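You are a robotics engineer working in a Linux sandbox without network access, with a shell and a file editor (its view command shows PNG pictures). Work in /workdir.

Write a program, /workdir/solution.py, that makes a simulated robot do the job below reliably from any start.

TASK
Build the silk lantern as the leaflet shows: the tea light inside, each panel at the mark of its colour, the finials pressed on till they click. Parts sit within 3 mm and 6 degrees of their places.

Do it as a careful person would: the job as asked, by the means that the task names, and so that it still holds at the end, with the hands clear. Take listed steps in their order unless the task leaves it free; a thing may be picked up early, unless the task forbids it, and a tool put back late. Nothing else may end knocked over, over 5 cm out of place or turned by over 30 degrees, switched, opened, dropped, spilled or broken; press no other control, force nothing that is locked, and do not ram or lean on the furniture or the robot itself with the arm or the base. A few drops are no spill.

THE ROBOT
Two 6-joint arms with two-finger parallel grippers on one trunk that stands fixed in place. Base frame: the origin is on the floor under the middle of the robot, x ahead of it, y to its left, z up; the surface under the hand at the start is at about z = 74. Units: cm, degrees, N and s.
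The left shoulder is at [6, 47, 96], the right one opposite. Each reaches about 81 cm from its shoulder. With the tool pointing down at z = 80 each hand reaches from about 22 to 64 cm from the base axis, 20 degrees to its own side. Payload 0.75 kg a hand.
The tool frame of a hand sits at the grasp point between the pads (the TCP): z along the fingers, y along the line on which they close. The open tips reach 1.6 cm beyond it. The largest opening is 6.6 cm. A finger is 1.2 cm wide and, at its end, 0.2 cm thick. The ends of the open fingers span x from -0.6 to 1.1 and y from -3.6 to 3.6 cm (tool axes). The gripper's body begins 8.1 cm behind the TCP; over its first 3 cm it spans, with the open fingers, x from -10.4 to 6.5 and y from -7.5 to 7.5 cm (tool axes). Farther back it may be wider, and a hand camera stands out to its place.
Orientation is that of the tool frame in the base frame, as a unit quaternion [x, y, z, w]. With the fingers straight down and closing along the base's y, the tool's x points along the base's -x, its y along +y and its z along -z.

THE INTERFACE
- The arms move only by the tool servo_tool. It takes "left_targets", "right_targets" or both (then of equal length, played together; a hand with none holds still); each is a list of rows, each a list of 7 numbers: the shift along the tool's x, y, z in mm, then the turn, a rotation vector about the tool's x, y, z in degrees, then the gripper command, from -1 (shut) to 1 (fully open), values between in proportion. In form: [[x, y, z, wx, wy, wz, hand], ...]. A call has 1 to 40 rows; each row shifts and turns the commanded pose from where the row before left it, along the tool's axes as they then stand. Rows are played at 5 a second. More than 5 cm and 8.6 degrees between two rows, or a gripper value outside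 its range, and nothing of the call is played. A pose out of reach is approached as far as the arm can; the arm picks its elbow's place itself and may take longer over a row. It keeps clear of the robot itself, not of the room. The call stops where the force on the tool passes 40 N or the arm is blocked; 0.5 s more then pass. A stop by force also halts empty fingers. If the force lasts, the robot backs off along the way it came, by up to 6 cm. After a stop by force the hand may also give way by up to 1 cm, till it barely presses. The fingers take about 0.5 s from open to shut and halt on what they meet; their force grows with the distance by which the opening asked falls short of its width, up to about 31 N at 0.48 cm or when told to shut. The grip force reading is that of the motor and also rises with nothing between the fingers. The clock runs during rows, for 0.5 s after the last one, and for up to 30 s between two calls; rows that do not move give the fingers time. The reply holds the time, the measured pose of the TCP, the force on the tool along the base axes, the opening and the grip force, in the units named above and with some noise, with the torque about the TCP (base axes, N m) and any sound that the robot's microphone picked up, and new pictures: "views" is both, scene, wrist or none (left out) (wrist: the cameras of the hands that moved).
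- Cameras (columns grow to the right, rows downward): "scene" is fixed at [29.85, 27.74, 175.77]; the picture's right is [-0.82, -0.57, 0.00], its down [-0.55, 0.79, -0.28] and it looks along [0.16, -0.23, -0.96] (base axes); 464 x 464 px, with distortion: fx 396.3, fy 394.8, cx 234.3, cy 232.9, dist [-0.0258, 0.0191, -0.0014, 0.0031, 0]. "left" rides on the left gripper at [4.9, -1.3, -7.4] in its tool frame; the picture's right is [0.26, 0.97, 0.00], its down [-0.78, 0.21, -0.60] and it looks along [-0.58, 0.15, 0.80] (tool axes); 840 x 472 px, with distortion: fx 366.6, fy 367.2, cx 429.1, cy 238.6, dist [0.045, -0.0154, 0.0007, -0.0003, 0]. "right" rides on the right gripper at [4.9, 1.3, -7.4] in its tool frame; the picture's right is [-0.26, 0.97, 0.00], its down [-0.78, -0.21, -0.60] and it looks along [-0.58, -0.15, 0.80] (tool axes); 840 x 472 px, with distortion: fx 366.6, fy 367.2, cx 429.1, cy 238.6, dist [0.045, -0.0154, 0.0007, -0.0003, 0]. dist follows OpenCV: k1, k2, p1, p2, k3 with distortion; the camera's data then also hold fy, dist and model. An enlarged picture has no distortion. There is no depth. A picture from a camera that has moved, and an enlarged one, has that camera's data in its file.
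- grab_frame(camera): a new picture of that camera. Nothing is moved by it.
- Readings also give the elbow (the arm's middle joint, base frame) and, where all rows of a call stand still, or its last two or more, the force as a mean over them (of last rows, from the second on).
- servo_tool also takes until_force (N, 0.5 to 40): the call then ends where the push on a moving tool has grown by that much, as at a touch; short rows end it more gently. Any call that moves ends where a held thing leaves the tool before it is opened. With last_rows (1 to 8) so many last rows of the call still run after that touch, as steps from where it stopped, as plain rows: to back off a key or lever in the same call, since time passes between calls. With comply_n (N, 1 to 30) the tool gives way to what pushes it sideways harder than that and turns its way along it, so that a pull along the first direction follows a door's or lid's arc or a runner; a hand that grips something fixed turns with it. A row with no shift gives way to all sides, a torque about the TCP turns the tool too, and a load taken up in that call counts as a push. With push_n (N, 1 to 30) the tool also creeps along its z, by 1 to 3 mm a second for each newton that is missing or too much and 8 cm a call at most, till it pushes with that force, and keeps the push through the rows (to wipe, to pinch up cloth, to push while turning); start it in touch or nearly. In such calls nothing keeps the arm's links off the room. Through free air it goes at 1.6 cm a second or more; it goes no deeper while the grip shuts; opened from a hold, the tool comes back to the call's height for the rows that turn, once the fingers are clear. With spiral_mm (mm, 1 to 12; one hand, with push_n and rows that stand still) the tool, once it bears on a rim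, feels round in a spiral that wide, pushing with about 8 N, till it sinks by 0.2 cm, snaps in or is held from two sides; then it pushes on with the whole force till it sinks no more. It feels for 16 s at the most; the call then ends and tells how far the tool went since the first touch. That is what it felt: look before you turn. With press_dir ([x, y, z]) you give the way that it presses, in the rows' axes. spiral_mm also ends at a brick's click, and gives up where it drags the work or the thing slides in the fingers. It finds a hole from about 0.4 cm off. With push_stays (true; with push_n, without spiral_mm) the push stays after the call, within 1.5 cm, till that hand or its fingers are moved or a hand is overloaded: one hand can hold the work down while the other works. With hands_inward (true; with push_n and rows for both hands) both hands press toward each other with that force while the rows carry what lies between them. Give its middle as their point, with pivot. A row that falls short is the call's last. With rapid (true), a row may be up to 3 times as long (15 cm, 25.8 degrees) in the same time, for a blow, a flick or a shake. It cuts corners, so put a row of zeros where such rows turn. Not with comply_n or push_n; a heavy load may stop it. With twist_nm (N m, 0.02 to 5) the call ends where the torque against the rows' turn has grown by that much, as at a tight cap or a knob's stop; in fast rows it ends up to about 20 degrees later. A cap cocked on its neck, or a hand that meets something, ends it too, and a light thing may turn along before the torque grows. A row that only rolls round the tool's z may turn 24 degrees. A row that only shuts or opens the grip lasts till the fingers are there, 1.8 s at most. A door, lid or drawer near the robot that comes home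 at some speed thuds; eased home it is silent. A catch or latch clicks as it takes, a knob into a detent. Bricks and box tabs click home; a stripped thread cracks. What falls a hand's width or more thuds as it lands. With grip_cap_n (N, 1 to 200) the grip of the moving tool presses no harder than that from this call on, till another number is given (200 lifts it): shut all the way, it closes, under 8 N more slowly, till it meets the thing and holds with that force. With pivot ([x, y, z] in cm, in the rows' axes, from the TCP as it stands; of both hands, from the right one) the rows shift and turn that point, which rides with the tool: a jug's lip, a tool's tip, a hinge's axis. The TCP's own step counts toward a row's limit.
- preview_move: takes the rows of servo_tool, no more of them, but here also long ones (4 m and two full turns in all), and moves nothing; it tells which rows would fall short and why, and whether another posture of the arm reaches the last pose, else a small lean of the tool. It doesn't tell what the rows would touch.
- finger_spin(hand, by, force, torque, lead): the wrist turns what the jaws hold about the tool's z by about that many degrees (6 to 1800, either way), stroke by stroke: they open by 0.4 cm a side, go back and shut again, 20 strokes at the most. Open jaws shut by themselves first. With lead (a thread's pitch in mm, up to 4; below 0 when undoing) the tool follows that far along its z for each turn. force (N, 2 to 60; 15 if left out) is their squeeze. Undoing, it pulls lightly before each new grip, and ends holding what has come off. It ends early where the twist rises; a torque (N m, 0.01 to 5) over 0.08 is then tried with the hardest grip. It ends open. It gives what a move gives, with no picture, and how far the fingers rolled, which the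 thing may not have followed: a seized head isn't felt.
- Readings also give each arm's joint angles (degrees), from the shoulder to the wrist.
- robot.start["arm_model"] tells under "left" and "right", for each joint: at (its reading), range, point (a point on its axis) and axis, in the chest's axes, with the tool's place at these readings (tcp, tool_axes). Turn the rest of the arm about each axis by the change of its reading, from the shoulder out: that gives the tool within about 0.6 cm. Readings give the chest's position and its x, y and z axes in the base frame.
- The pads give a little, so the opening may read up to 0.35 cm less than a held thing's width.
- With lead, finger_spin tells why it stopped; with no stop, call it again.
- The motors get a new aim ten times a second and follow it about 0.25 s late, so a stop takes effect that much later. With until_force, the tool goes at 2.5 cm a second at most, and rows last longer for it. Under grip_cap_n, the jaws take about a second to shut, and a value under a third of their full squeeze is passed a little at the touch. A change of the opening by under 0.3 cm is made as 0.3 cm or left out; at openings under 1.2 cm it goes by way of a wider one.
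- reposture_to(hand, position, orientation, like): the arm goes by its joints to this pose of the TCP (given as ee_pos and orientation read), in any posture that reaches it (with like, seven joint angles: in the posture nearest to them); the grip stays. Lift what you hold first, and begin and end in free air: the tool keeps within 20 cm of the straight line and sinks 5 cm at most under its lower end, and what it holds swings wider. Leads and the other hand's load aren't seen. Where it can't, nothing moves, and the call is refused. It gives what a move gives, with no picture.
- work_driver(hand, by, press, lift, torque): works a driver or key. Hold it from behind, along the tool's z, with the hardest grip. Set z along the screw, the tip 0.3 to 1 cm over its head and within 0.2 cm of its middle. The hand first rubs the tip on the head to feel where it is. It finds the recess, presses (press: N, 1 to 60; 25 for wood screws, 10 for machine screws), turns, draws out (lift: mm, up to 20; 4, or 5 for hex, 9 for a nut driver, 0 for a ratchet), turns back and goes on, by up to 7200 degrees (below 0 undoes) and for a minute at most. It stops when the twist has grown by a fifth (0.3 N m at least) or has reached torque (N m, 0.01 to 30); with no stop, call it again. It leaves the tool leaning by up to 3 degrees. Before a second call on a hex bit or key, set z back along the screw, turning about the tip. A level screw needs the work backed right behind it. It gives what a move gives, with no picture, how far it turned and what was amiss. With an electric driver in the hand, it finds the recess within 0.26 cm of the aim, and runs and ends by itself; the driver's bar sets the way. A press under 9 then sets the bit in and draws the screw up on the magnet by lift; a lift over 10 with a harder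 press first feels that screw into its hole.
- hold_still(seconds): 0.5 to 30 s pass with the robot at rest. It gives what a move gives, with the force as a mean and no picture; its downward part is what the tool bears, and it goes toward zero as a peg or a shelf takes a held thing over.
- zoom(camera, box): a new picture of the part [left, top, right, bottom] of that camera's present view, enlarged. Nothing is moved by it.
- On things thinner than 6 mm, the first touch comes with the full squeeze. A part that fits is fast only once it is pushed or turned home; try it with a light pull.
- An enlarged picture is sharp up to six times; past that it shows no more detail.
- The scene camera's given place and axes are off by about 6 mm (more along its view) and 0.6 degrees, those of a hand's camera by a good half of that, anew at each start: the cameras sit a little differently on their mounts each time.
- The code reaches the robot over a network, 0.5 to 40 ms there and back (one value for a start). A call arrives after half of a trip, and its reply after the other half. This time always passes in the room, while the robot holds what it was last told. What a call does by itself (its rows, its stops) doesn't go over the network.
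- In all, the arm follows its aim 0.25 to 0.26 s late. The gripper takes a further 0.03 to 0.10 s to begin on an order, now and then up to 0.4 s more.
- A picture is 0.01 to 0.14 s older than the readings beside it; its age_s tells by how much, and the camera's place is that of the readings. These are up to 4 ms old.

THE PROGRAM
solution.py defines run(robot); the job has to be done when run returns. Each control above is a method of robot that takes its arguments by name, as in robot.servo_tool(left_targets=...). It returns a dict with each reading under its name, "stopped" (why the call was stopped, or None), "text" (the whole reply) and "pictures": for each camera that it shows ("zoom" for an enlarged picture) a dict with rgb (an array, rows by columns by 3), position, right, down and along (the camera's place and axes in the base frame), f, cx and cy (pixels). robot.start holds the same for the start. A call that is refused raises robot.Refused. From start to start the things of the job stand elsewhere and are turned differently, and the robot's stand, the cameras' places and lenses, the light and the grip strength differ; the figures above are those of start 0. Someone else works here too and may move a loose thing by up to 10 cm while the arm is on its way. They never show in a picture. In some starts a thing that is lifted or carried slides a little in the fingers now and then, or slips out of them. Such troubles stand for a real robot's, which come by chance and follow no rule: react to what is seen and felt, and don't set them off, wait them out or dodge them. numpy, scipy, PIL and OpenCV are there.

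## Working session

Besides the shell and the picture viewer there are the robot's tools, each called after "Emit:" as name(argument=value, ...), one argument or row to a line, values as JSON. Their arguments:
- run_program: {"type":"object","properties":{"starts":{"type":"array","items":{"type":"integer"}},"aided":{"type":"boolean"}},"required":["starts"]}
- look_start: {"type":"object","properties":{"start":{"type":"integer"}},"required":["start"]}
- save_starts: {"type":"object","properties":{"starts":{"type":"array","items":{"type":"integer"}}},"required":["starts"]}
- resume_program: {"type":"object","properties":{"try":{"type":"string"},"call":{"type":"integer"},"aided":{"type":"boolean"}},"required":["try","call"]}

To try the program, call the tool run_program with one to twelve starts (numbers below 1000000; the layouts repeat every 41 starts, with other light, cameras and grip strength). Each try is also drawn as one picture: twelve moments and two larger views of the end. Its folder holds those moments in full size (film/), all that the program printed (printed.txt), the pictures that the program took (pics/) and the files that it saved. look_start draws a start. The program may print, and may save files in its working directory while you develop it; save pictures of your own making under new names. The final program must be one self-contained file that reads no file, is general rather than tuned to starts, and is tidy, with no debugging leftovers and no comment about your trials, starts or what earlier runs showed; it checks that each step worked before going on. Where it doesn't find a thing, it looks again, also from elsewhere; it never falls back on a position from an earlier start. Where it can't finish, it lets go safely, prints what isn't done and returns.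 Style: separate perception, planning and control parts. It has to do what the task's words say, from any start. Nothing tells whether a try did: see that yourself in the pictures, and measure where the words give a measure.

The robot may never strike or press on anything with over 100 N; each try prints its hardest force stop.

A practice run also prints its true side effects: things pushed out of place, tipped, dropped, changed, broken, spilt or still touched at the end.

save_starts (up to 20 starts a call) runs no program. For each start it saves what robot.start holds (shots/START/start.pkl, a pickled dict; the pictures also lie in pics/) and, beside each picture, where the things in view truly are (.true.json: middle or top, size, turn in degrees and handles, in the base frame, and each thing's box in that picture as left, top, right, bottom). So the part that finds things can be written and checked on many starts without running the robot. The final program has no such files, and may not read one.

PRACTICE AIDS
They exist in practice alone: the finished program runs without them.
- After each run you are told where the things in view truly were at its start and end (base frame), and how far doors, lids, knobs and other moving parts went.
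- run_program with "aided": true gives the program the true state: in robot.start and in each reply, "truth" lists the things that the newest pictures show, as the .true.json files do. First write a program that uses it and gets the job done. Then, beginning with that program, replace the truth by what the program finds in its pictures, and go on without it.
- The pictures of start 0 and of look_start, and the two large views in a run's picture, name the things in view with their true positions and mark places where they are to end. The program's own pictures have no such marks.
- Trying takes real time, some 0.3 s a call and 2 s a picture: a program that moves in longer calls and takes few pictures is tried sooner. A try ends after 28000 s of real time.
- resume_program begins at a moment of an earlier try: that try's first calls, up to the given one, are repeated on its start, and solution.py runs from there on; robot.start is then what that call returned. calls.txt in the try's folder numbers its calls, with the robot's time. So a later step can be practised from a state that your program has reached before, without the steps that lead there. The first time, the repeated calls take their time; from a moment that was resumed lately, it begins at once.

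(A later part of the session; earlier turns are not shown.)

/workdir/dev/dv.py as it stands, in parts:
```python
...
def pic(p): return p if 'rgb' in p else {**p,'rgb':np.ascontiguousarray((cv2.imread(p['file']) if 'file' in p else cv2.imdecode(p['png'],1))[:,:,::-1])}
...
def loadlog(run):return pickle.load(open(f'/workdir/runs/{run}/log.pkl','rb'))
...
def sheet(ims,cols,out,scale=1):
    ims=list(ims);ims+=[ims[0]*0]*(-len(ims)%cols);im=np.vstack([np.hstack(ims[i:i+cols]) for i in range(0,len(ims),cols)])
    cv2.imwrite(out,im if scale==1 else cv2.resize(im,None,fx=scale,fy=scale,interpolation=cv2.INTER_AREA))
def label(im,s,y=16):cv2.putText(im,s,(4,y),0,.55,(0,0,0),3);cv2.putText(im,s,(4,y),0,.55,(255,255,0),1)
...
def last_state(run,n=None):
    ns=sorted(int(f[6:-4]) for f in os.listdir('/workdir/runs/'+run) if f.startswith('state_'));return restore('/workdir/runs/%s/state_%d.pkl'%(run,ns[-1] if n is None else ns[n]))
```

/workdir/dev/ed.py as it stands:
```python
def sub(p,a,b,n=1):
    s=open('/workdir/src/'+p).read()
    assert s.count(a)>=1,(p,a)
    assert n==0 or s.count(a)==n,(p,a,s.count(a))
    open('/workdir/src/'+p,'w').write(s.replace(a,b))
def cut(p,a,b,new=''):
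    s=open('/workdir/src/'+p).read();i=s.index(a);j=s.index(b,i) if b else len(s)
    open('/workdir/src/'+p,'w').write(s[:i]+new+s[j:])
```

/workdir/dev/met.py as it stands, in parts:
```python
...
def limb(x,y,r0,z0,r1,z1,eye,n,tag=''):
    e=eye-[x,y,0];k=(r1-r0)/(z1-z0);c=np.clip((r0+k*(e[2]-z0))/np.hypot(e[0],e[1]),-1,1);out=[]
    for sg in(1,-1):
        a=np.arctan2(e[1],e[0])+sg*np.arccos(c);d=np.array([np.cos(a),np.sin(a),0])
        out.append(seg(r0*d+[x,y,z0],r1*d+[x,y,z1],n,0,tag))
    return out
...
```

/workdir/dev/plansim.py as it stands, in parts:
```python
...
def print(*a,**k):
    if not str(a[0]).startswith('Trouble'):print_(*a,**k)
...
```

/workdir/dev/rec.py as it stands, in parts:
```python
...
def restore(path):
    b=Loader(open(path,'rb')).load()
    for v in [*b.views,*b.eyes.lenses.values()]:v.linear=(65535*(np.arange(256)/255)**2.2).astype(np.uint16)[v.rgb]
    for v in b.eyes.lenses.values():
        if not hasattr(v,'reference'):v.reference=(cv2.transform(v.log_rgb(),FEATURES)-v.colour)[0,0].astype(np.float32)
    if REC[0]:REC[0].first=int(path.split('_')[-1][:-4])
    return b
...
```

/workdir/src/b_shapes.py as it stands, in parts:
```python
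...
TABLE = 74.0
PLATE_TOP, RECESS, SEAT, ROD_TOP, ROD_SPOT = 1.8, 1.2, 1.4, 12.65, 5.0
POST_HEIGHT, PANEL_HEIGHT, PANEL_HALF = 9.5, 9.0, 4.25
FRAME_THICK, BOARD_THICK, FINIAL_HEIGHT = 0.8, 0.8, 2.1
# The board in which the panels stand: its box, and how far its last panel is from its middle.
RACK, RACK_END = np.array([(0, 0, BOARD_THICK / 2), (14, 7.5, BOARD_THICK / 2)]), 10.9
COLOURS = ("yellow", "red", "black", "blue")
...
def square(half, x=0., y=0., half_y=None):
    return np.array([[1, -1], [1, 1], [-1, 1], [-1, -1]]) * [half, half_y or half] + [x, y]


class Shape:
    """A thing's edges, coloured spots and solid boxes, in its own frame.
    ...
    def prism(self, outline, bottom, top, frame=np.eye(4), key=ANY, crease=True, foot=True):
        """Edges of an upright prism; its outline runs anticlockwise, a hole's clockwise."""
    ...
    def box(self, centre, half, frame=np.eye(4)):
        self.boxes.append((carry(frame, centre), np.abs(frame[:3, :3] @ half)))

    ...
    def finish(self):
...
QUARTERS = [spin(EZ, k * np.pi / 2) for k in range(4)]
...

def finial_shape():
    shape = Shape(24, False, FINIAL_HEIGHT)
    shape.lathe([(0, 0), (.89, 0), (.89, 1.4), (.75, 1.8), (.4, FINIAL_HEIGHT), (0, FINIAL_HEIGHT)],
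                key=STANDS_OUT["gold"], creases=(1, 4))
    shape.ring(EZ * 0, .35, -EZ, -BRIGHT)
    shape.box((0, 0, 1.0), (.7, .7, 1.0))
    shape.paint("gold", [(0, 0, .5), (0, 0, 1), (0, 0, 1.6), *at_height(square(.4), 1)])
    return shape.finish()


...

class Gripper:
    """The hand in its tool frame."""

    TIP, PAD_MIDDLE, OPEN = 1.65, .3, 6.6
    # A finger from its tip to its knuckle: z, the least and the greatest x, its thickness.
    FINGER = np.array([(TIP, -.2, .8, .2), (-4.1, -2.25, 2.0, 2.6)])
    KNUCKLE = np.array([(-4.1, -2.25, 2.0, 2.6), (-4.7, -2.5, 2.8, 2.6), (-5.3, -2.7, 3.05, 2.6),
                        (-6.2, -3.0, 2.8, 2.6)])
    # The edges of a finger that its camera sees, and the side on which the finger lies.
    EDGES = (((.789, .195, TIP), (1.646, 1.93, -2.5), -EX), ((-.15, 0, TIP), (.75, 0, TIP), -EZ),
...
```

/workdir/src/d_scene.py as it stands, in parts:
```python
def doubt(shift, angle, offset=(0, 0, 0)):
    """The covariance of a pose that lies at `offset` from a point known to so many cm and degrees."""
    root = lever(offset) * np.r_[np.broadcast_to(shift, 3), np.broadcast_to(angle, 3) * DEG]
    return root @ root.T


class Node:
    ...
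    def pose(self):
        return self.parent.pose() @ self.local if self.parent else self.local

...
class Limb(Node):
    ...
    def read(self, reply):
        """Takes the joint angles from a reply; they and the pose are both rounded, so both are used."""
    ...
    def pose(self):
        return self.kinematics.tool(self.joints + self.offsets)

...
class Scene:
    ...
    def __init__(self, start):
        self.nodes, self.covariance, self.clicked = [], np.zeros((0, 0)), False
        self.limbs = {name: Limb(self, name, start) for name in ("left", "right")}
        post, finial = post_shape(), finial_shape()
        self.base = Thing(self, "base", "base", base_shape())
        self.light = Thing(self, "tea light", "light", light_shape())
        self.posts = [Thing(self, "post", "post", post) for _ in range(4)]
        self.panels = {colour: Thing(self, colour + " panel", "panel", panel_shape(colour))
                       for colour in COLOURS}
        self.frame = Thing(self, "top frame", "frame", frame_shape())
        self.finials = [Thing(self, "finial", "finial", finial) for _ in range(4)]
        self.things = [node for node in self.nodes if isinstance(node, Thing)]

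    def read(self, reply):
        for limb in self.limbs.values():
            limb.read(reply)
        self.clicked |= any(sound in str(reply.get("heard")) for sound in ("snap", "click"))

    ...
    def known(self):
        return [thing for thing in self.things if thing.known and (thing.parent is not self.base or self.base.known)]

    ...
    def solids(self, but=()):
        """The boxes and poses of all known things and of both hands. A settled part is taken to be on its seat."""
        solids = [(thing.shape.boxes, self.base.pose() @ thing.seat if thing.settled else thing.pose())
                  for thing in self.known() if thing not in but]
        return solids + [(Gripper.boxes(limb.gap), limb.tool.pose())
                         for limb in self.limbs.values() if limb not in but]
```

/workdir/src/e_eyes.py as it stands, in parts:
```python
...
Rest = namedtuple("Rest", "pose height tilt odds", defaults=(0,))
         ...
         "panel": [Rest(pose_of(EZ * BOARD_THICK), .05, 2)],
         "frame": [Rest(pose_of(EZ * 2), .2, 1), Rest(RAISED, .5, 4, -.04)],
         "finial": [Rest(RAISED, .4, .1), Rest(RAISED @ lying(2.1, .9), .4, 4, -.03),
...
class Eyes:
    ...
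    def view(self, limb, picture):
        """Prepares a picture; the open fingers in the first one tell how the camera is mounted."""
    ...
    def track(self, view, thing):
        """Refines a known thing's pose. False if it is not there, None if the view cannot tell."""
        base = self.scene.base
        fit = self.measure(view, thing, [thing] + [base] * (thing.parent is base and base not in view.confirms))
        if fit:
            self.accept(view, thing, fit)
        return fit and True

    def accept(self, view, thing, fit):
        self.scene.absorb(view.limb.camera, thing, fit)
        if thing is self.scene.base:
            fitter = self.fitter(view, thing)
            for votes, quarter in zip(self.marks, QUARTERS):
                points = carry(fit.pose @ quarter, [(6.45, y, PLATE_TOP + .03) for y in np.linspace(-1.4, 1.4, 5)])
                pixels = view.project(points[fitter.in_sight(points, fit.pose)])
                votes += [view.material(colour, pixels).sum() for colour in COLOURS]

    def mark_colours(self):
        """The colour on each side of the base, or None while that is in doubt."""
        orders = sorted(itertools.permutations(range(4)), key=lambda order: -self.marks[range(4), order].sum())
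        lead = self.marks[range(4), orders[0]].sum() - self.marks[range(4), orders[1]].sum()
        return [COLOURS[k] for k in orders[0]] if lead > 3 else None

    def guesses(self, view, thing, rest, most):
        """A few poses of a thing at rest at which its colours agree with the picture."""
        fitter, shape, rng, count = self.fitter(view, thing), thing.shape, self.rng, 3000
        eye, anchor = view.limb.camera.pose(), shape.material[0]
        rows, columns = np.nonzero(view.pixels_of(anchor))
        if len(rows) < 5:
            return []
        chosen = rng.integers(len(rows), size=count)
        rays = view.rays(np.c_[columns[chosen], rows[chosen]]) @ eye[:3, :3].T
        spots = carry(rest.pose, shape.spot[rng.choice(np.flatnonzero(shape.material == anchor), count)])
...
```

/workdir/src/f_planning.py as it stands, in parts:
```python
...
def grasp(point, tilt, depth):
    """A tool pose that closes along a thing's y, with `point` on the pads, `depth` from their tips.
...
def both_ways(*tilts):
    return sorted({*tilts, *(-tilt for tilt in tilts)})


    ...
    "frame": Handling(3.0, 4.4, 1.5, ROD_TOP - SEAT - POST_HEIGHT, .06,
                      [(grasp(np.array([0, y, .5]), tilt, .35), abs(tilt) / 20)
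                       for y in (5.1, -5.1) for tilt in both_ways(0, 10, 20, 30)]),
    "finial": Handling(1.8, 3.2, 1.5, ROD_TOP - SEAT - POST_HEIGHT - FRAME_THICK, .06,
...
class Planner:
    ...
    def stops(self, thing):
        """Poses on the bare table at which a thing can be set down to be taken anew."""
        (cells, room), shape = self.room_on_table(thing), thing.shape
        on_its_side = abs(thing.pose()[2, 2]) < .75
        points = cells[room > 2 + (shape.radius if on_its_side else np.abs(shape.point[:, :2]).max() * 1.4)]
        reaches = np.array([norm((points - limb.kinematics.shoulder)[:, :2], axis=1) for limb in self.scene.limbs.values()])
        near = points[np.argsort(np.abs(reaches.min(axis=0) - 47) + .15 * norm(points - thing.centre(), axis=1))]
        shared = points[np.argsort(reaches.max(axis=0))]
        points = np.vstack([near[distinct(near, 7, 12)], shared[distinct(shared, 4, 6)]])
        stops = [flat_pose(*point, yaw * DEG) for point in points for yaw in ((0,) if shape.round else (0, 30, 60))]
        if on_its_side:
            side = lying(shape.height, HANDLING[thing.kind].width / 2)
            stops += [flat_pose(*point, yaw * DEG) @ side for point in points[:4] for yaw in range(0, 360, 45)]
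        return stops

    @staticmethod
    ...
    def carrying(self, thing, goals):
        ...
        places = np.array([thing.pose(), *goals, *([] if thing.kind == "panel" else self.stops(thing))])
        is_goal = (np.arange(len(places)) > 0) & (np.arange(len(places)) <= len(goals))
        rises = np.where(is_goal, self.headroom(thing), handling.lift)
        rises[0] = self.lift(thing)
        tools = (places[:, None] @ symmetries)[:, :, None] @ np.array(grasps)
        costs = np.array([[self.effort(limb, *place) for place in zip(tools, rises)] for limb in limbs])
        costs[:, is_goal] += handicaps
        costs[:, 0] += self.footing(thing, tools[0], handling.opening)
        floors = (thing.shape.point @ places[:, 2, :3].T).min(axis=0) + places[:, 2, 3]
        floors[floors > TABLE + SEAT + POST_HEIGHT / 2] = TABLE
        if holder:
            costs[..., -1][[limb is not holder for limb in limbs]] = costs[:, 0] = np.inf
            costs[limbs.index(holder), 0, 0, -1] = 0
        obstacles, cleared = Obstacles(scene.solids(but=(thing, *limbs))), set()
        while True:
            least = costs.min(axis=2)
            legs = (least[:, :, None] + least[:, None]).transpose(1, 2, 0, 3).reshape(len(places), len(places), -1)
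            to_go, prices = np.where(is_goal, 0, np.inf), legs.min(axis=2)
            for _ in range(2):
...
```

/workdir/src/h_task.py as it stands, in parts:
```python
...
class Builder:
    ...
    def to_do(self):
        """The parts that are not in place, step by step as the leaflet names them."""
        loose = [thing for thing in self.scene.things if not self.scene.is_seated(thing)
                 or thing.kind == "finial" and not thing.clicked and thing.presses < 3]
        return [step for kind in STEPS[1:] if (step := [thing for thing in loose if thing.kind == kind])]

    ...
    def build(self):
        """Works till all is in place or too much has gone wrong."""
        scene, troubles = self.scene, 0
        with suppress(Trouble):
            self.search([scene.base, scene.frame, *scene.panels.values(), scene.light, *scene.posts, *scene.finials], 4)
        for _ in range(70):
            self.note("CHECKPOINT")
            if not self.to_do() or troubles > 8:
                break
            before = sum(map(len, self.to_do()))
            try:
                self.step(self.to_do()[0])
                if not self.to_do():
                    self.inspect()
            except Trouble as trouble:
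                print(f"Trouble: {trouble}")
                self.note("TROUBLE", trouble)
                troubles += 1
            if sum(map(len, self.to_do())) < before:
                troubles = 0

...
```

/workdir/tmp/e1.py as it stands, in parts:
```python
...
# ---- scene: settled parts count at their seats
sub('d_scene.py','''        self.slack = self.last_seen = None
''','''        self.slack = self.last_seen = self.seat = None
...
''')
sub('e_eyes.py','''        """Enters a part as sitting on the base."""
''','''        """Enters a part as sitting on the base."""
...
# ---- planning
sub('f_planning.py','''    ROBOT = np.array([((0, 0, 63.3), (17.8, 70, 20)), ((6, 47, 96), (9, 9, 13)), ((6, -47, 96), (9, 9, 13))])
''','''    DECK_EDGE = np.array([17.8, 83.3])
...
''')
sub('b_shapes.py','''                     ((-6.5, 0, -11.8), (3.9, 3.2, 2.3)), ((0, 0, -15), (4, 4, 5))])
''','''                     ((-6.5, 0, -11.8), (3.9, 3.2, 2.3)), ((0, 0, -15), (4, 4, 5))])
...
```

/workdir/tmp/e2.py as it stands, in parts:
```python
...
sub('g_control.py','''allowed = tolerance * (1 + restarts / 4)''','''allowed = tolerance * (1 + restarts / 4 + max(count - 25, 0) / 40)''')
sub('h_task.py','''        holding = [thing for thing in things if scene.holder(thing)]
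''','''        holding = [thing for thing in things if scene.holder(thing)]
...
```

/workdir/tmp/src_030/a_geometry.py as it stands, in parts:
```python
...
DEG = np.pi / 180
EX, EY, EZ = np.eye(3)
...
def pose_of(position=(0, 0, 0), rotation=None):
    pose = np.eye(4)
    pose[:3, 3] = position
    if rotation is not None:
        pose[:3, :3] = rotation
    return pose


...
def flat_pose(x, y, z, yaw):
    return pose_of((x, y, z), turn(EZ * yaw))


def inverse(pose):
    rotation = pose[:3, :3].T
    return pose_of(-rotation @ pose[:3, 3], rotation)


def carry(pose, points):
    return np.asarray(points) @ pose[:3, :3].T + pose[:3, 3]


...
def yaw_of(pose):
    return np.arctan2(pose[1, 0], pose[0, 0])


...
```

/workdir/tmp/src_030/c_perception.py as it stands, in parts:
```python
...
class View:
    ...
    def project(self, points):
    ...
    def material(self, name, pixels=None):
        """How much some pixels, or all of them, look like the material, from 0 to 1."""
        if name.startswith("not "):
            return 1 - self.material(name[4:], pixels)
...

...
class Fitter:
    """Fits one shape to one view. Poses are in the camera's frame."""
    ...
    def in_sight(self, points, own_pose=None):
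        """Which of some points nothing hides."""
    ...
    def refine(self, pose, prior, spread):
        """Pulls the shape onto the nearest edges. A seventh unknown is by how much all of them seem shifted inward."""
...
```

```bash
cd /workdir/runs; for d in 034_*; do echo $d; grep -v "  fit" $d/notes.txt | cut -c1-200 | tail -22; done
```

```text
034_start6179
28 t56.9 search 0 [] []
31 t91.3 drift [ 0.01 -0.02 -0.  ] [-0.1 -0.1  0.1]
33 t93.9 drift [-0.   -0.04 -0.01] [-0.2 -0.   0.1]
34 t95.2 reach [-1.2 -0.1 -8.6] [1.5 2.2 3.1]
35 t96.2 reach [-1.3 -0.1 -2.7] [1.1 1.2 1.8]
36 t97.1 reach [-0.4  0.5 -0.7] [1.6 2.1 2.1]
37 t98.2 gap 2.9
37 t98.2 held [ 0.6 -0.3  0.5  0.2 -0.2  0.2]
39 t100.5 INHAND [ 0.7 -0.1  0.   0.   0.3  0.1] [ 38.69 -15.87  79.7 ] 2.9
41 t103.0 INHAND [ 0.3  0.2 -0.1  0.3  0.6  0.5] [ 38.76 -15.89  83.61] 2.9
43 t105.9 INHAND [ 0.3  0.2 -0.1  0.4  0.6  0.5] [ 38.73 -15.99  87.9 ] 2.9
45 t108.6 INHAND [ 0.3  0.2 -0.   0.4  0.6  0.5] [ 38.74 -15.95  91.73] 2.9
47 t111.2 INHAND [0.3 0.2 0.  0.4 0.6 0.5] [ 38.58 -15.9   94.7 ] 2.9
49 t114.0 INHAND [0.3 0.2 0.  0.4 0.5 0.5] [ 38.53 -23.91  94.79] 2.9
51 t117.0 INHAND [0.3 0.2 0.  0.4 0.5 0.5] [ 38.83 -15.99  94.38] 2.9
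53 t120.0 INHAND [0.3 0.2 0.  0.4 0.5 0.5] [ 38.82 -23.82  94.58] 2.9
55 t122.9 INHAND [-0.2  0.4  5.5 -1.3  0.6  0.1] [ 38.68 -15.8   94.66] 2.9
57 t126.2 INHAND [-0.2  0.4  5.5 -1.3  0.6  0.1] [ 38.72 -24.11  94.66] 2.9
59 t129.2 INHAND [-0.2  0.4  5.5 -1.3  0.6  0.1] [ 38.64 -15.9   94.59] 2.9
61 t132.3 INHAND [-0.2  0.4  5.5 -1.3  0.6  0.1] [ 38.66 -15.93  83.71] 2.9
034_start6190
26 t45.8 search 0 ['post'] [[ 58. -18.  79.] [ 56. -24.  76.]]
39 t107.2 search 1 [] []
43 t129.6 drift [ 0.02  0.02 -0.01] [-0.1  0.   0.1]
45 t132.2 drift [ 0.01  0.01 -0.01] [-0.1  0.   0.1]
46 t133.6 reach [-0.7 -0.4 -5.9] [ 1.  -0.5  2.6]
47 t134.6 reach [-0.4 -0.4 -3.5] [1.6 0.4 2.1]
48 t135.5 reach [-0.5 -0.2 -1.5] [1.5 1.1 2.4]
49 t136.5 reach [-0.5 -0.1 -0.2] [1.2 1.4 2.4]
50 t137.6 gap 2.89
50 t137.6 held [-0.1 -0.4 -0.  -0.1 -0.   0.4]
52 t139.9 INHAND [ 0.6  0.1 -0.3 -0.2  0.8  0.7] [ 45.27 -24.7   79.88] 2.89
54 t142.5 INHAND [ 0.1  0.1  2.4 -0.7  0.8  0.2] [ 45.25 -24.71  83.94] 2.89
56 t145.3 INHAND [ 0.1  0.1  2.4 -0.7  0.8  0.2] [ 45.27 -24.74  87.89] 2.89
58 t147.9 INHAND [ 0.1  0.1  2.4 -0.6  0.8  0.2] [ 45.27 -24.73  91.86] 2.89
60 t150.5 INHAND [-0.5  0.   2.6 -0.5  0.9  0.2] [ 45.23 -24.73  94.92] 2.89
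62 t153.8 INHAND [ 0.1  0.1  2.5 -0.6  0.7  0.2] [ 45.21 -32.71  94.91] 2.89
64 t157.0 INHAND [-0.5  0.   2.6 -0.5  0.9  0.2] [ 45.2  -24.73  94.67] 2.89
66 t160.2 INHAND [-0.5 -0.   2.7 -0.5  1.   0.3] [ 45.28 -32.71  94.92] 2.89
68 t163.2 INHAND [ 0.1  0.1  2.5 -0.6  0.7  0.2] [ 45.35 -24.72  94.7 ] 2.89
70 t166.4 INHAND [ 0.1  0.1  2.5 -0.6  0.7  0.2] [ 45.25 -32.67  94.86] 2.89
72 t169.4 INHAND [-0.5  0.1  2.6 -0.5  0.9  0.2] [ 45.28 -24.8   94.83] 2.89
74 t173.0 INHAND [-0.5  0.   2.6 -0.5  1.   0.3] [ 45.13 -24.74  83.73] 2.89
```

```bash
cd /workdir; cat > tmp/rails.py <<'E'
exec(open('/workdir/dev/dv.py').read())
ims=[]
for run,st,shots in (('032_start6179',607,(610,612)),('032_start6190',641,(645,647)),('032_start6171',None,None),('032_start6185',None,None)):
    L=loadlog(run)
    if st is None:
        ls=open(f'runs/{run}/notes.txt').read().split('\n');k=[i for i,l in enumerate(ls) if 'PLAN top frame' in l][0]
        st=int([l for l in ls[:k] if 'CHECKPOINT' in l][-1].split()[0]);shots=[int(l.split()[0]) for l in ls[k:] if ' drift ' in l][:2]
    b=restore(f'runs/{run}/state_{st}.pkl');sc=b.scene
    for n in shots:
        r=L[n][2];name=[c for c in r['pictures'] if c!='scene'][0];limb=sc.limbs[name];sc.read(r);v=b.eyes.view(limb,pic(r['pictures'][name]));b.eyes.track(v,sc.frame)
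        g=np.arange(-10,10,.05);P=np.stack(np.meshgrid(g,-g,[0.]),-1)[:,:,0]
        px=v.project(carry(inverse(limb.camera.pose())@sc.frame.pose(),P)).astype(np.float32)
        im=cv2.remap(v.rgb[:,:,::-1],px,None,cv2.INTER_CUBIC)
        for k in range(0,400,20):im[k,195:205]=255;im[195:205,k]=255
        label(im,'%s %d yaw %.0f'%(run[-4:],n,yaw_of(sc.frame.pose())/DEG));ims.append(im)
sheet(ims,4,'tmp/a.png')
E
python tmp/rails.py
```

```text
Traceback (most recent call last):
  File "/workdir/tmp/rails.py", line 8, in <module>
    b=restore(f'runs/{run}/state_{st}.pkl');sc=b.scene
  File "<string>", line 45, in restore
FileNotFoundError: [Errno 2] No such file or directory: 'runs/032_start6190/state_641.pkl'
```

View /workdir/tmp/a.png

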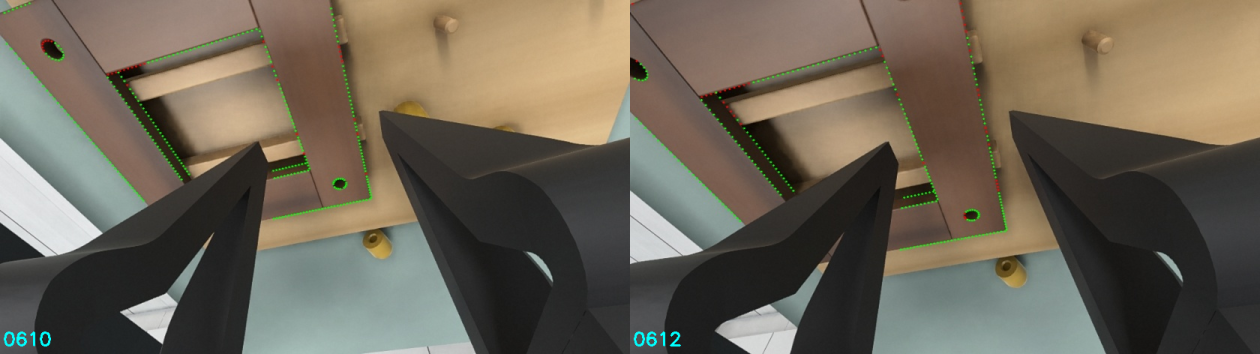

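```bash
cd /workdir; sed -i "s/('032_start6190',641,(645,647))/('032_start6190',None,None)/" tmp/rails.py; python tmp/rails.py
```

```text
(no output)
```

View /workdir/tmp/a.png

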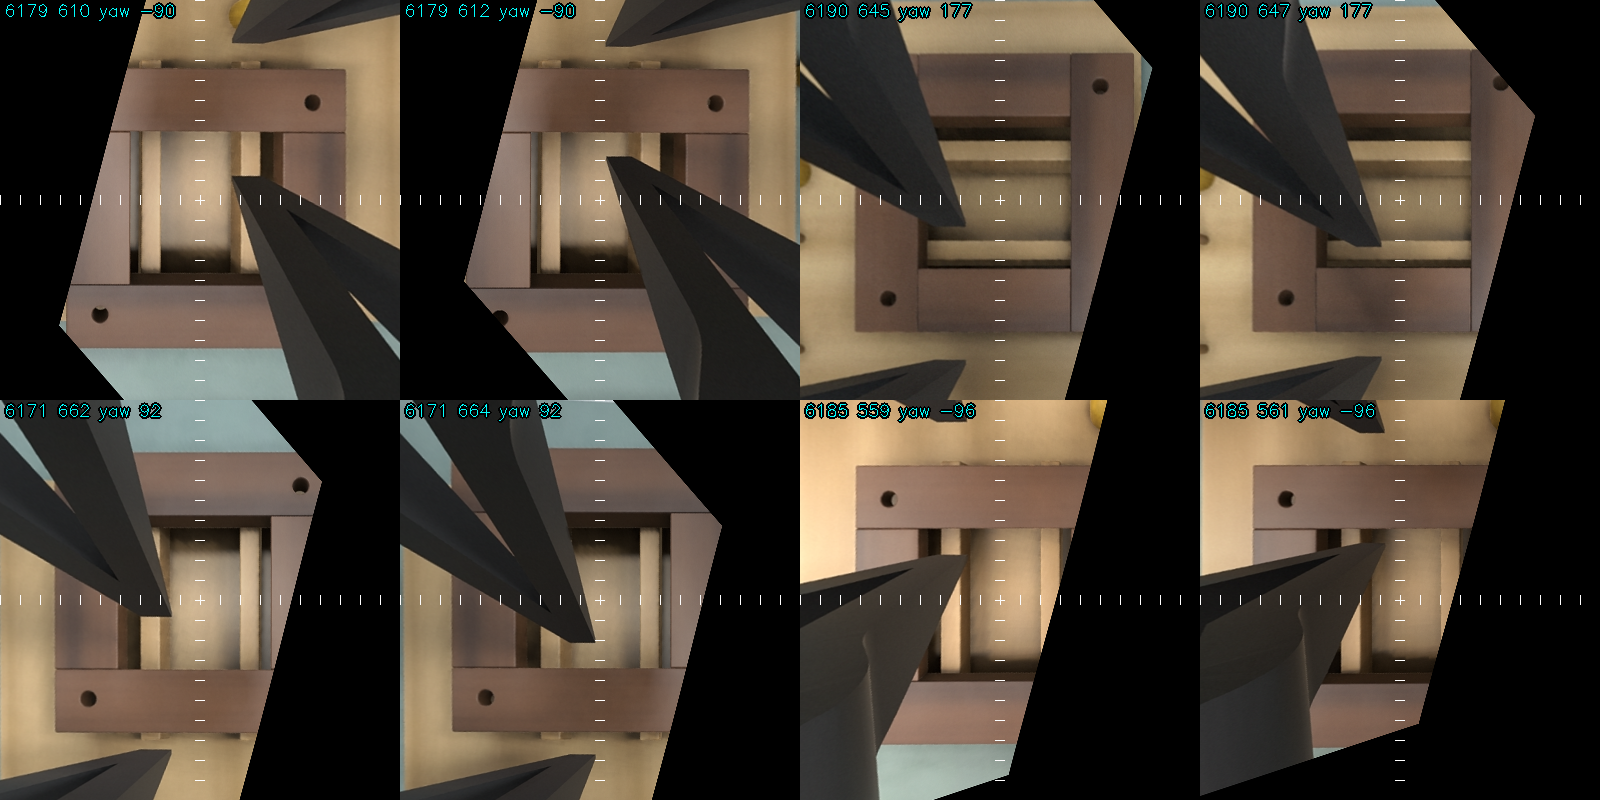

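```bash
cd /workdir/runs; for f in */notes.txt; do grep -E "slipped out|moved in the fingers" $f | sed "s|^|${f%/*} |"; done | cut -c1-110; grep -l "left the tool" */notes.txt | wc -l; grep -c "held \[" */notes.txt | awk -F: '{s+=$2} END{print s" carries"}'; cd ..; cat dev/ed.py; cat dev/ps.sh; cat tmp/R.txt
```

```text
026_start15 1220 t1876.0 TROUBLE the top frame has slipped out of the fingers
030_start5052 538 t870.4 TROUBLE the red panel has slipped out of the fingers
030_start5073 784 t1174.0 TROUBLE the top frame has slipped out of the fingers
032_start6179 622 t984.2 TROUBLE the top frame has slipped out of the fingers
032_start6179 643 t1031.4 TROUBLE the top frame has slipped out of the fingers
032_start6179 674 t1116.1 TROUBLE the top frame has slipped out of the fingers
032_start6181 163 t341.5 TROUBLE the post has slipped out of the fingers
032_start6190 657 t1083.7 TROUBLE the top frame has slipped out of the fingers
032_start6190 684 t1147.9 TROUBLE the top frame has slipped out of the fingers
032_start6190 711 t1209.7 TROUBLE the top frame has slipped out of the fingers
032_start6190 733 t1259.5 TROUBLE the top frame has slipped out of the fingers
6
836 carries
def sub(p,a,b,n=1):
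    s=open('/workdir/src/'+p).read()
    assert s.count(a)>=1,(p,a)
    assert n==0 or s.count(a)==n,(p,a,s.count(a))
    open('/workdir/src/'+p,'w').write(s.replace(a,b))
def cut(p,a,b,new=''):
    s=open('/workdir/src/'+p).read();i=s.index(a);j=s.index(b,i) if b else len(s)
    open('/workdir/src/'+p,'w').write(s[:i]+new+s[j:])
#!/bin/bash
# ps.sh args... : splits the arguments over two processes
cd /workdir; export OMP_NUM_THREADS=1 OPENBLAS_NUM_THREADS=1
printf '%s\n' "$@" | xargs -P 2 -n 1 python dev/plansim.py 2>&1
030_start5050 030_start5076 030_start5080 030_start5070 030_start5081 030_start5077 026_start0 029_start5004 030_start5047 028_start5 029_start5008 030_start5052 029_start5014 028_start15 029_start5026 030_start5073 030_start5079
```

```bash
cd /workdir/runs; n=$(grep -n "red panel has slipped" 030_start5052/notes.txt | cut -d: -f1); sed -n "$((n-45)),$((n+6))p" 030_start5052/notes.txt | grep -v " home " | cut -c1-170; cat ../dev/plansim.py
```

```text
526 t851.7 thread [ 0.5  0.7 -1.7  0.1 -0.2  0.1] [ 0.3 -1.2  3.6] 3.0
527 t852.7 thread [-0.4  0.3 -4.5 -0.  -0.1  0.1] [ 0.8 -2.2  3.2] 3.0
530 t855.5   fit base m 0.73 seen 1456 like 0.80 sur 0 [ 0.1  0.2 -0.  -0.  -0.   0.1]
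530 t855.5   fit post m 0.96 seen 979 like 0.95 sur 0 [ 0.1  0.1  0.1  0.1  0.  -0.2]
530 t855.5   fit post m 0.94 seen 744 like 0.81 sur 0 [ 0.1  0.1  0.1 -0.1  0.  -0.1]
530 t855.5   fit red panel m 0.71 seen 852 like 0.94 sur 1 [-0.2  0.4  0.  -0.   0.5 -0.2]
530 t855.5   fit base m 0.85 seen 1407 like 0.77 sur 1 [-0.2 -0.5  0.2 -0.   0.1 -0.1]
530 t855.5   fit post m 0.80 seen 409 like 0.42 sur 1 [-0.   0.  -0.1  0.   0.2  0.4]
530 t855.5   fit post m 0.95 seen 61 like 0.61 sur 0 [ 0.   0.  -0.1 -0.   0.1 -0.2]
530 t855.5   fit red panel m 0.60 seen 601 like 0.68 sur 10 [ 1.  -0.8 -0.6 -0.5 -0.3  1. ]
530 t855.5 entered [ 0.   0.3 -8.5 -0.1 -0.1  0.2] [-0.1  -1.51  2.84]
531 t858.4 down [ 0.5 -1.9  0.7 -0.2  0.   0.2] [-0.6 -0.2  2.6]
532 t860.0 STOPPED stopped in row 5 (left hand): the held thing left the tool; the commanded pose is now the measured one
533 t860.8 down [ 0.2  1.2 -2.6  0.4  0.  -0.2] [-0.1  1.3  1.8]
534 t862.1 down [ 0.1  0.7 -0.6  0.3  0.1 -0. ] [ 0.9 -0.8  2.7]
535 t863.7 down [ 1.5 -0.2  3.3 -0.2 -0.2  0.3] [0.7 0.3 8.1]
538 t870.4 TROUBLE the red panel has slipped out of the fingers
538 t870.4 CHECKPOINT 
553 t915.8 search 0 ['red panel'] []
565 t940.2 search 1 [] []
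565 t940.2 PLAN black panel [55.44 25.95 79.27] left tilt 20.0 [2.57 0.   9.  ] 0 2.66
568 t947.7   fit black panel m 0.53 seen 750 like 0.89 sur 4 [-2.6  0.5 -0.2  0.1  0.2 -0.2]
568 t947.7 drift [-0.12  0.    0.01] [ 0.   0.1 -0. ]
"""Offline run of the planner: exact motion, perfect sight. usage: plansim.py run[:seed] ..."""
exec(open('/workdir/dev/dv.py').read())
import glob,traceback
def first_state(run):
    b=last_state(run,0);fresh=Planner(b.scene,b.eyes)
    for k,v in vars(fresh).items():
        if not hasattr(b.planner,k):setattr(b.planner,k,v)
    for t in b.scene.things:
        if not hasattr(t,'seat'):t.seat=None
        if not hasattr(t,'presses'):t.presses=0;t.clicked=False
    if not hasattr(b,'rack_moves'):b.rack_moves=0
    b.scene.clicked=False
    return b
LOG=[];truth_of=lambda n:[]
def follow(s,path,carry_on=False,**o):
    s.limb.assume(np.array(path[-1]));s.command=s.limb.joints;return True
def play(s,commands,**o):
    s.limb.assume(np.array(commands[-1]));s.command=s.limb.joints;return {'stopped':None}
def grip(s,opening,**o):s.limb.gap=opening or getattr(s,'width',0)
Arm.follow,Arm.play,Arm.grip=follow,play,grip;Arm.synchronise=lambda s:None
Arm.reach=lambda s,goal:s.glide(goal);Arm.stroke=lambda s,d,**o:0
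def press(s,*a):s.scene.clicked=RNG.random()<.6
Arm.press=press
Builder.look=lambda s,*a:None;Builder.search=lambda s,*a:None;Builder.inspect=lambda s:None
def study(s,t):t.studied=True
Builder.study=study
seize=Builder.seize
def seize2(s,thing,leg):
    s.arms[leg.limb].width=HANDLING[thing.kind].width;seize(s,thing,leg);s.arms[leg.limb].width=0
Builder.seize=seize2
def insert(s,thing,limbs,seat,by_feel):
    arm=s.arms[limbs[-1]];s.scene.clicked=False;arm.hover(thing,s.mouth(thing,seat),1.3);arm.glide(s.scene.base.pose()@seat@inverse(thing.local))
    if thing.kind=='finial':arm.press()
    if len(limbs)<2 and thing.kind!='light':LOG.append('unwatched')
    return True
Builder.insert=insert
def footprint(b,pose,half=7.4):
    p=carry(inverse(pose),table_grid(b.eyes.CELL));return (np.abs(p[...,:2]).max(-1)<half)
slide=Builder.slide_base
def slide2(s,leg,moves):
    free(s);slide(s,leg,moves);base=s.scene.base
    base.local=nudged(base.local,RNG.normal(size=6)*(.4,.4,0,0,0,4*DEG))
Builder.slide_base=slide2
def free(b):b.bare|=footprint(b,b.scene.base.pose(),9)&b.table
def note(s,*w):
    if w[0]=='PLAN':LOG.append('%s%s%+.0f:%.0f%s'%(w[1].split()[-1][:3],w[3][0].upper(),w[5],w[8],'' if w[7] is not None else '*'))
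    elif w[0]=='slide':LOG.append('SLIDE(%.0f,%.0f,%.0f)'%(*w[2],w[3]))
    elif w[0]=='DRAW':LOG.append('DRAW')
    elif w[0]=='TROUBLE':LOG.append('!!'+str(w[1]))
Builder.note=note
def simulate(run,seed):
    global RNG;RNG=np.random.default_rng(seed);b=first_state(run);sc=b.scene;LOG.clear()
    if not all(t.known for t in sc.things):return print(run,'not all known')
    b.bare=b.eyes.bare_table();b.eyes.bare_table=lambda:b.bare.copy()
    pts=np.argwhere(cv2.erode(b.bare,np.ones((3,3),np.uint8)))[:,::-1].astype(np.int32);b.table=np.zeros_like(b.bare);cv2.fillConvexPoly(b.table,cv2.convexHull(pts),1);b.table=b.table>0
    b.eyes.marks=np.eye(4)[RNG.permutation(4)]*9 if seed or not b.eyes.mark_colours() else b.eyes.marks
    if seed:
        room=b.planner.room_on_table(sc.base)[1];off=~b.table
        for _ in range(300):
            a=RNG.uniform(0,6.28);p=nudged(sc.base.pose(),np.r_[RNG.uniform(4,10)*np.array([np.cos(a),np.sin(a)]),0,0,0,0]);f=footprint(b,p)
            if ((room>0)|off)[f].all() and off[f].mean()<.35:free(b);sc.base.local=p;break
    start=sc.base.centre();t=time.time()
    try:b.build()
    except Exception:LOG.append(traceback.format_exc())
    print('OK  ' if not b.to_do() else 'FAIL',run,int(run.split('start')[-1])%41,seed,'base %.0f,%.0f'%tuple(start[:2]),'%.0fs'%(time.time()-t),' '.join(LOG),flush=True)
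    return b
print_=print
def print(*a,**k):
    if not str(a[0]).startswith('Trouble'):print_(*a,**k)
if __name__=='__main__':
    for a in sys.argv[1:]:
        run,_,seeds=a.partition(':')
        for seed in (seeds or '0').split(','):simulate(run,int(seed))
```

```bash
cd /workdir; cp -r src tmp/src_032; python - <<'E'
exec(open('dev/ed.py').read())
sub('b_shapes.py','''FRAME_THICK, BOARD_THICK, FINIAL_HEIGHT = 0.8, 0.8, 2.1
''','''FRAME_THICK, BOARD_THICK, RAIL_HEIGHT, FINIAL_HEIGHT = 0.8, 0.8, 1.2, 2.1
''')
sub('b_shapes.py','''def finial_shape():''','''def rails_shape():
    """The two rails on which the top frame comes, in the axes of that frame."""
    shape = Shape()
    for y in (-2.5, 2.5):
        shape.prism(square(7, 0, y, .5), -RAIL_HEIGHT, 0, foot=False)
        shape.box((0, y, -RAIL_HEIGHT / 2), (7, .5, RAIL_HEIGHT / 2))
    return shape.finish()


def finial_shape():''')
sub('b_shapes.py','''class Gripper:
''','''RAILS = rails_shape()


class Gripper:
''')
sub('d_scene.py','''        self.things = [node for node in self.nodes if isinstance(node, Thing)]
''','''        self.things = [node for node in self.nodes if isinstance(node, Thing)]
        self.rails = []
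''')
sub('e_eyes.py','''"frame": [Rest(pose_of(EZ * 2), .2, 1),''','''"frame": [Rest(pose_of(EZ * (BOARD_THICK + RAIL_HEIGHT)), .2, 1),''')
sub('e_eyes.py','''        if thing is self.scene.base:
            fitter = self.fitter(view, thing)
            for votes, quarter in zip(self.marks, QUARTERS):
                points = carry(fit.pose @ quarter, [(6.45, y, PLATE_TOP + .03) for y in np.linspace(-1.4, 1.4, 5)])
                pixels = view.project(points[fitter.in_sight(points, fit.pose)])
                votes += [view.material(colour, pixels).sum() for colour in COLOURS]
''','''        if thing is self.scene.base:
            self.read_marks(view, fit.pose)
        elif thing is self.scene.frame and not thing.parent:
            self.find_rails(view, fit.pose)

    def read_marks(self, view, base):
        """Counts the colours of the marks on the base, whose pose in the view is given."""
        fitter = self.fitter(view, self.scene.base)
        for votes, quarter in zip(self.marks, QUARTERS):
            points = carry(base @ quarter, [(6.45, y, PLATE_TOP + .03) for y in np.linspace(-1.4, 1.4, 5)])
            pixels = view.project(points[fitter.in_sight(points, base)])
            votes += [view.material(colour, pixels).sum() for colour in COLOURS]

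    def find_rails(self, view, frame):
        """Tries both ways in which the rails may run under the top frame, whose pose in the view is given."""
        fitter, pose = Fitter(view, RAILS, [(self.scene.frame.shape.boxes, frame)]), self.scene.frame.pose()
        fits = [fitter.refine(frame @ quarter, frame @ quarter, doubt(.05, .3)) for quarter in QUARTERS[:2]]
        scores = [fit.matched if fit and fit.seen > 100 else np.nan for fit in fits]
        self.rail_scores = scores
        if abs(scores[0] - scores[1]) > .25 and abs(pose[2, 3] - TABLE - BOARD_THICK - RAIL_HEIGHT) < .3:
            self.scene.rails = [pose @ QUARTERS[np.argmax(scores)]]
''')
E
cat > tmp/rails2.py <<'E'
exec(open('/workdir/dev/dv.py').read())
import glob
for run in sys.argv[1:]:
    L=loadlog(run);b=last_state(run,0);sc=b.scene;sc.rails=[];n0=min(int(f[6:-4]) for f in os.listdir('runs/'+run) if f.startswith('state_'));out=[]
    for n in range(1,n0+1):
        r=L[n][2]
        for name in r['pictures']:
            if name=='scene':continue
            limb=sc.limbs[name];sc.read(r);v=b.eyes.view(limb,pic(r['pictures'][name]));b.eyes.rail_scores=None
            if b.eyes.track(v,sc.frame):
                s=b.eyes.rail_scores
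                if abs(np.cos(yaw_of(sc.frame.pose())))<.7:s=s[::-1]
                out.append('%.2f/%.2f'%tuple(s))
    print(run,'z %.2f'%sc.frame.pose()[2,3],[round(yaw_of(p)/DEG) for p in sc.rails],*out,flush=True)
E
export OMP_NUM_THREADS=1; (cd runs; ls -d 031_* 032_*) | xargs -P 2 -n 6 python tmp/rails2.py
```

```text
031_start6164 z 75.91 [-3] 0.93/0.32 0.93/0.30 0.92/0.30 0.93/0.31
031_start6151 z 76.05 [-170] 0.88/0.32 0.89/0.31 0.90/0.35 0.92/0.39 nan/nan 0.94/0.23
031_start6166 z 75.96 [-4] 0.89/0.32 0.88/0.43 0.94/0.31 0.94/0.35
031_start6153 z 75.88 [180] nan/0.41 0.89/0.27 nan/nan 0.90/0.27 0.90/0.22
031_start6158 z 76.02 [-180] 0.87/0.28 0.93/0.31 0.85/0.29 0.90/0.32
031_start6167 z 75.97 [0] 0.91/0.25 0.94/0.18 0.94/0.27 0.93/0.31 0.91/0.23 0.93/0.37
031_start6160 z 75.93 [6] 0.91/0.31 0.94/0.24 0.86/0.29 0.90/0.33
031_start6168 z 75.91 [4] 0.91/0.39 0.92/0.33 0.94/0.23 0.94/0.33
031_start6161 z 75.97 [0] 0.91/0.28 0.94/0.32 0.94/0.32 0.94/0.25
031_start6169 z 75.92 [178] 0.89/0.27 0.90/0.24 0.93/nan 0.94/0.31 0.93/0.32 0.95/0.30
031_start6163 z 75.63 [] 0.88/0.30 nan/nan 0.92/0.28 0.93/0.33
031_start6170 z 76.00 [173] nan/nan 0.93/0.30 0.90/nan 0.93/0.27 0.88/0.27
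032_start6171 z 75.95 [-178] nan/0.34 0.88/0.42 0.90/nan 0.91/0.31 0.92/0.26
032_start6179 z 75.98 [0] 0.95/0.23 0.91/0.24 0.92/0.31 nan/nan 0.93/0.27 0.97/0.23 0.94/0.37 0.85/0.40
032_start6172 z 75.89 [-179] 0.99/0.33 0.89/0.38 0.89/0.25 nan/nan 0.87/nan 0.95/0.27 0.89/0.31 0.91/0.20
032_start6181 z 75.22 [-2] 0.99/0.30 0.96/0.25 0.92/0.28 nan/nan 0.90/0.31 0.89/nan 0.91/0.29 0.93/0.43
032_start6173 z 75.92 [172] 0.93/0.25 0.94/0.23 0.96/0.37 0.94/0.34 0.95/0.31 0.91/0.29
032_start6182 z 75.95 [5] nan/nan 0.91/0.31 0.93/0.29 0.92/0.33 0.93/0.32
032_start6175 z 75.78 [-6] nan/nan nan/nan nan/nan 0.92/0.22 0.93/0.42 0.90/0.28 0.93/0.33
032_start6185 z 76.04 [-6] 0.91/0.45 0.88/0.34 0.86/0.25 nan/nan
032_start6176 z 75.78 [174] 0.93/0.34 0.91/0.35 0.91/0.34 0.92/0.29
032_start6189 z 75.84 [-7] nan/nan 0.98/0.33 0.91/0.37 0.94/0.25 0.94/0.36 0.97/0.25 0.91/0.36 0.94/0.29
032_start6178 z 75.97 [-179] 0.95/0.14 0.93/0.20 0.93/0.33 0.87/0.42 0.89/0.37 0.93/0.25 nan/nan nan/0.39 0.91/0.28 0.93/0.28
032_start6190 z 76.05 [177] 0.90/0.30 0.92/0.20 0.94/0.45 0.95/0.36 0.89/0.47 0.96/0.38 0.94/0.17
```

```bash
cd /workdir; python - <<'E'
exec(open('dev/ed.py').read())
cut('e_eyes.py','''        fitter, pose = Fitter(view, RAILS''','''    def mark_colours''','''        fitter = Fitter(view, RAILS, [(self.scene.frame.shape.boxes, frame)])
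        fits = [fitter.refine(frame @ quarter, frame @ quarter, doubt(.05, .3)) for quarter in QUARTERS[:2]]
        scores = [fit.matched for fit in fits if fit and fit.seen > 100]
        if len(scores) == 2 and max(scores) > .75 and min(scores) < .55:
            pose = self.scene.frame.pose() @ QUARTERS[np.argmax(scores)]
            self.scene.rails = [flat_pose(*pose[:2, 3], TABLE + BOARD_THICK + RAIL_HEIGHT, yaw_of(pose))]

''')
sub('d_scene.py','''                  for thing in self.known() if thing not in but]
        return solids''','''                  for thing in self.known() if thing not in but]
        solids += [(RAILS.boxes, pose) for pose in self.rails]
        return solids''')
sub('f_planning.py','''                      [(grasp(np.array([0, y, .5]), tilt, .35), abs(tilt) / 20)
                       for y in (5.1, -5.1) for tilt in both_ways(0, 10, 20, 30)]),''','''                      [(grasp(np.array([0, y, z]), tilt, depth), abs(tilt) / 20 + risk)
                       for z, depth, risk in ((0, .8, 0), (.45, .35, 5))
                       for y in (5.1, -5.1) for tilt in both_ways(0, 10, 20, 30)]),''')
sub('f_planning.py','''        floors = (thing.shape.point @ places[:, 2, :3].T).min(axis=0) + places[:, 2, 3]
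        floors[floors > TABLE + SEAT + POST_HEIGHT / 2] = TABLE
''','''        floors = np.minimum((thing.shape.point @ places[:, 2, :3].T).min(axis=0) + places[:, 2, 3], TABLE + BOARD_THICK)
''')
sub('f_planning.py','''            stops += [flat_pose(*point, yaw * DEG) @ side for point in points[:4] for yaw in range(0, 360, 45)]
        return stops
''','''            stops += [flat_pose(*point, yaw * DEG) @ side for point in points[:4] for yaw in range(0, 360, 45)]
        return stops + (self.scene.rails if thing is self.scene.frame else [])
''')
sub('h_task.py','''            if not self.to_do() or troubles > 8:''','''            if not self.to_do() or troubles > 14:''')
sub('h_task.py','''        for _ in range(70):''','''        for _ in range(90):''')
s=open('dev/plansim.py').read()
s=s.replace("    b.scene.clicked=False\n    return b","    b.scene.clicked=False\n    if not hasattr(b.scene,'rails'):\n        p=max((b.scene.frame.pose()@q for q in QUARTERS),key=lambda p:p[0,0]);b.scene.rails=[flat_pose(*p[:2,3],76,yaw_of(p))]\n    return b")
open('dev/plansim.py','w').write(s)
E
bash dev/ps.sh 032_start6179:0 032_start6190:0 032_start6181:0 032_start6189:0 030_start5070:0 030_start5081:0 030_start5076:0 030_start5080:0 026_start0:0 030_start5050:0
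```

```text
OK   032_start6190 40 0 base 55,-3 29s SLIDE(39,-1,-68) ligL-0:2 posR+30:3 posR+15:1 posR+8:0 posR+8:1 panL-10:1 !!no way to bring a red panel to its place SLIDE(46,2,-86) SLIDE(44,2,-92) panL+30:3 panL-0:0 panL+30:3 SLIDE(46,-4,-92) fraR-0:0 finR-32:2 finR-20:2 !!the finial has not clicked !!the finial has not clicked !!the finial has not clicked finR-32:2 finR-10:3
OK   032_start6179 29 0 base 47,10 30s SLIDE(28,5,7) ligL-0:1 posR+30:3 posR+8:0 posR+15:1 posR+15:1 panL-0:0 panL-0:0 panL-0:0 panL-0:0 fraR-0:0 finR-20:2 !!the finial has not clicked finR-32:2 !!the finial has not clicked finR-32:2 finR-45:5
OK   032_start6181 31 0 base 48,11 33s SLIDE(36,12,-22) ligL-0:0 posL+30:3 posR-22:6* posL-8:0 posR+22:2 posR-30:4 panL-0:0 panL-0:0 panL-0:0 panL-0:0 fraR-0:6* fraL+10:2 finR-45:5 !!the finial has not clicked finR-45:5 !!the finial has not clicked finR-20:3 finR-20:3
OK   032_start6189 39 0 base 58,10 33s SLIDE(41,8,-61) ligL-0:0 posR-8:4* posL-0:0 posR+38:5 !!no clear way posR+38:5 posR+30:3 posR+30:3 panL-0:0 panL+30:3 panL-0:0 panL-0:1 fraR+20:2 finR-45:5 !!the finial has not clicked finR-32:3 !!the finial has not clicked finR-20:2 finR-10:3
OK   030_start5081 38 0 base 55,13 30s SLIDE(40,10,72) ligL-0:0 posR+15:5* posL-8:0 posR+30:6* posL-0:0 posR+30:3 posR+46:8 panL-0:0 panL-0:0 panL-0:0 panL+20:2 fraR-30:4 finR-0:5* finL-10:1 unwatched !!the finial has not clicked finR-45:5 !!the finial has not clicked finR-20:1 finR-20:1
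OK   030_start5070 27 0 base 54,10 31s SLIDE(39,8,-105) ligL-0:1 posR+8:5* posL-8:0 posR+38:5 posR+22:2 posR+38:6 panL-0:0 panL-0:0 panL-0:1 panL-0:0 fraR-20:2 finR-45:5 !!the finial has not clicked finR-32:3 !!the finial has not clicked finR-20:3 finR-10:3
OK   030_start5076 33 0 base 48,-3 25s SLIDE(37,-2,0) ligL-0:1 posR+30:3 posR+8:0 posR+15:1 posR+8:1 DRAW SLIDE(39,2,-10) panL+20:2 panL+20:2 panL-0:0 DRAW panL-0:0 fraR-0:0 finR-32:2 finR-20:1 finR-10:3 finR-45:4
FAIL 026_start0 0 0 base 48,-1 7s SLIDE(35,0,160) Traceback (most recent call last):
  File "/workdir/dev/plansim.py", line 65, in simulate
    try:b.build()
        ~~~~~~~^^
  File "/workdir/src/h_task.py", line 487, in build
    self.step(self.to_do()[0])
    ~~~~~~~~~^^^^^^^^^^^^^^^^^
  File "/workdir/src/h_task.py", line 461, in step
    self.site_base(kind)
    ~~~~~~~~~~~~~~^^^^^^
  File "/workdir/src/h_task.py", line 222, in site_base
    self.slide_base(*plan)
    ~~~~~~~~~~~~~~~^^^^^^^
  File "/workdir/dev/plansim.py", line 43, in slide2
    free(s);slide(s,leg,moves);base=s.scene.base
            ~~~~~^^^^^^^^^^^^^
  File "/workdir/src/h_task.py", line 193, in slide_base
    self.drag(base, leg, moves)
    ~~~~~~~~~^^^^^^^^^^^^^^^^^^
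  File "/workdir/src/h_task.py", line 185, in drag
    self.seize(thing, leg)
    ~~~~~~~~~~^^^^^^^^^^^^
  File "/workdir/dev/plansim.py", line 31, in seize2
    s.arms[leg.limb].width=HANDLING[thing.kind].width;seize(s,thing,leg);s.arms[leg.limb].width=0
                                                      ~~~~~^^^^^^^^^^^^^
  File "/workdir/src/h_task.py", line 147, in seize
    with self.closing_in(thing, limb, leg.variant @ leg.grasp, handling.opening):
         ~~~~~~~~~~~~~~~^^^^^^^^^^^^^^^^^^^^^^^^^^^^^^^^^^^^^^^^^^^^^^^^^^^^^^^^
    return next(self.gen)
  File "/workdir/src/h_task.py", line 127, in closing_in
    self.go(limb, backed(planned, HOVER))
    ~~~~~~~^^^^^^^^^^^^^^^^^^^^^^^^^^^^^^
  File "/workdir/src/h_task.py", line 39, in go
    self.arms[limb].travel(self.planner.route(limb, goal, limb.gap))
    ~~~~~~~~~~~~~~~~~~~~~~^^^^^^^^^^^^^^^^^^^^^^^^^^^^^^^^^^^^^^^^^^
  File "/workdir/src/g_control.py", line 109, in travel
    if self.adrift:
       ^^^^^^^^^^^
AttributeError: 'Arm' object has no attribute 'adrift'

OK   030_start5080 37 0 base 58,-5 33s SLIDE(44,-4,9) !!no way to bring a tea light to its place SLIDE(43,-8,-3) ligL-0:9* ligR-20:5* ligR-0:0 posR+22:2 posR-8:0 posR-15:1 posR+22:1 DRAW SLIDE(44,-0,12) !!no way to bring a blue panel to its place SLIDE(48,-1,4) SLIDE(46,0,-3) panL+40:7 panL+40:5 panL+20:1 DRAW panL+20:1 SLIDE(50,-7,10) fraR-0:0 finR-32:2 finR-20:1 unwatched !!the finial has not clicked finR-20:2 finR-32:2 unwatched
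OK   030_start5050 7 0 base 45,0 26s SLIDE(37,4,-89) ligL-0:2 SLIDE(39,-2,-98) posR+30:3 posR+15:1 posR-8:0 posR+15:1 SLIDE(38,4,-86) panL-0:0 panL-0:0 panL-10:1 panL+30:5 fraR-0:0 finR-32:4 finR-10:3 finR-20:3 finR-10:3
```

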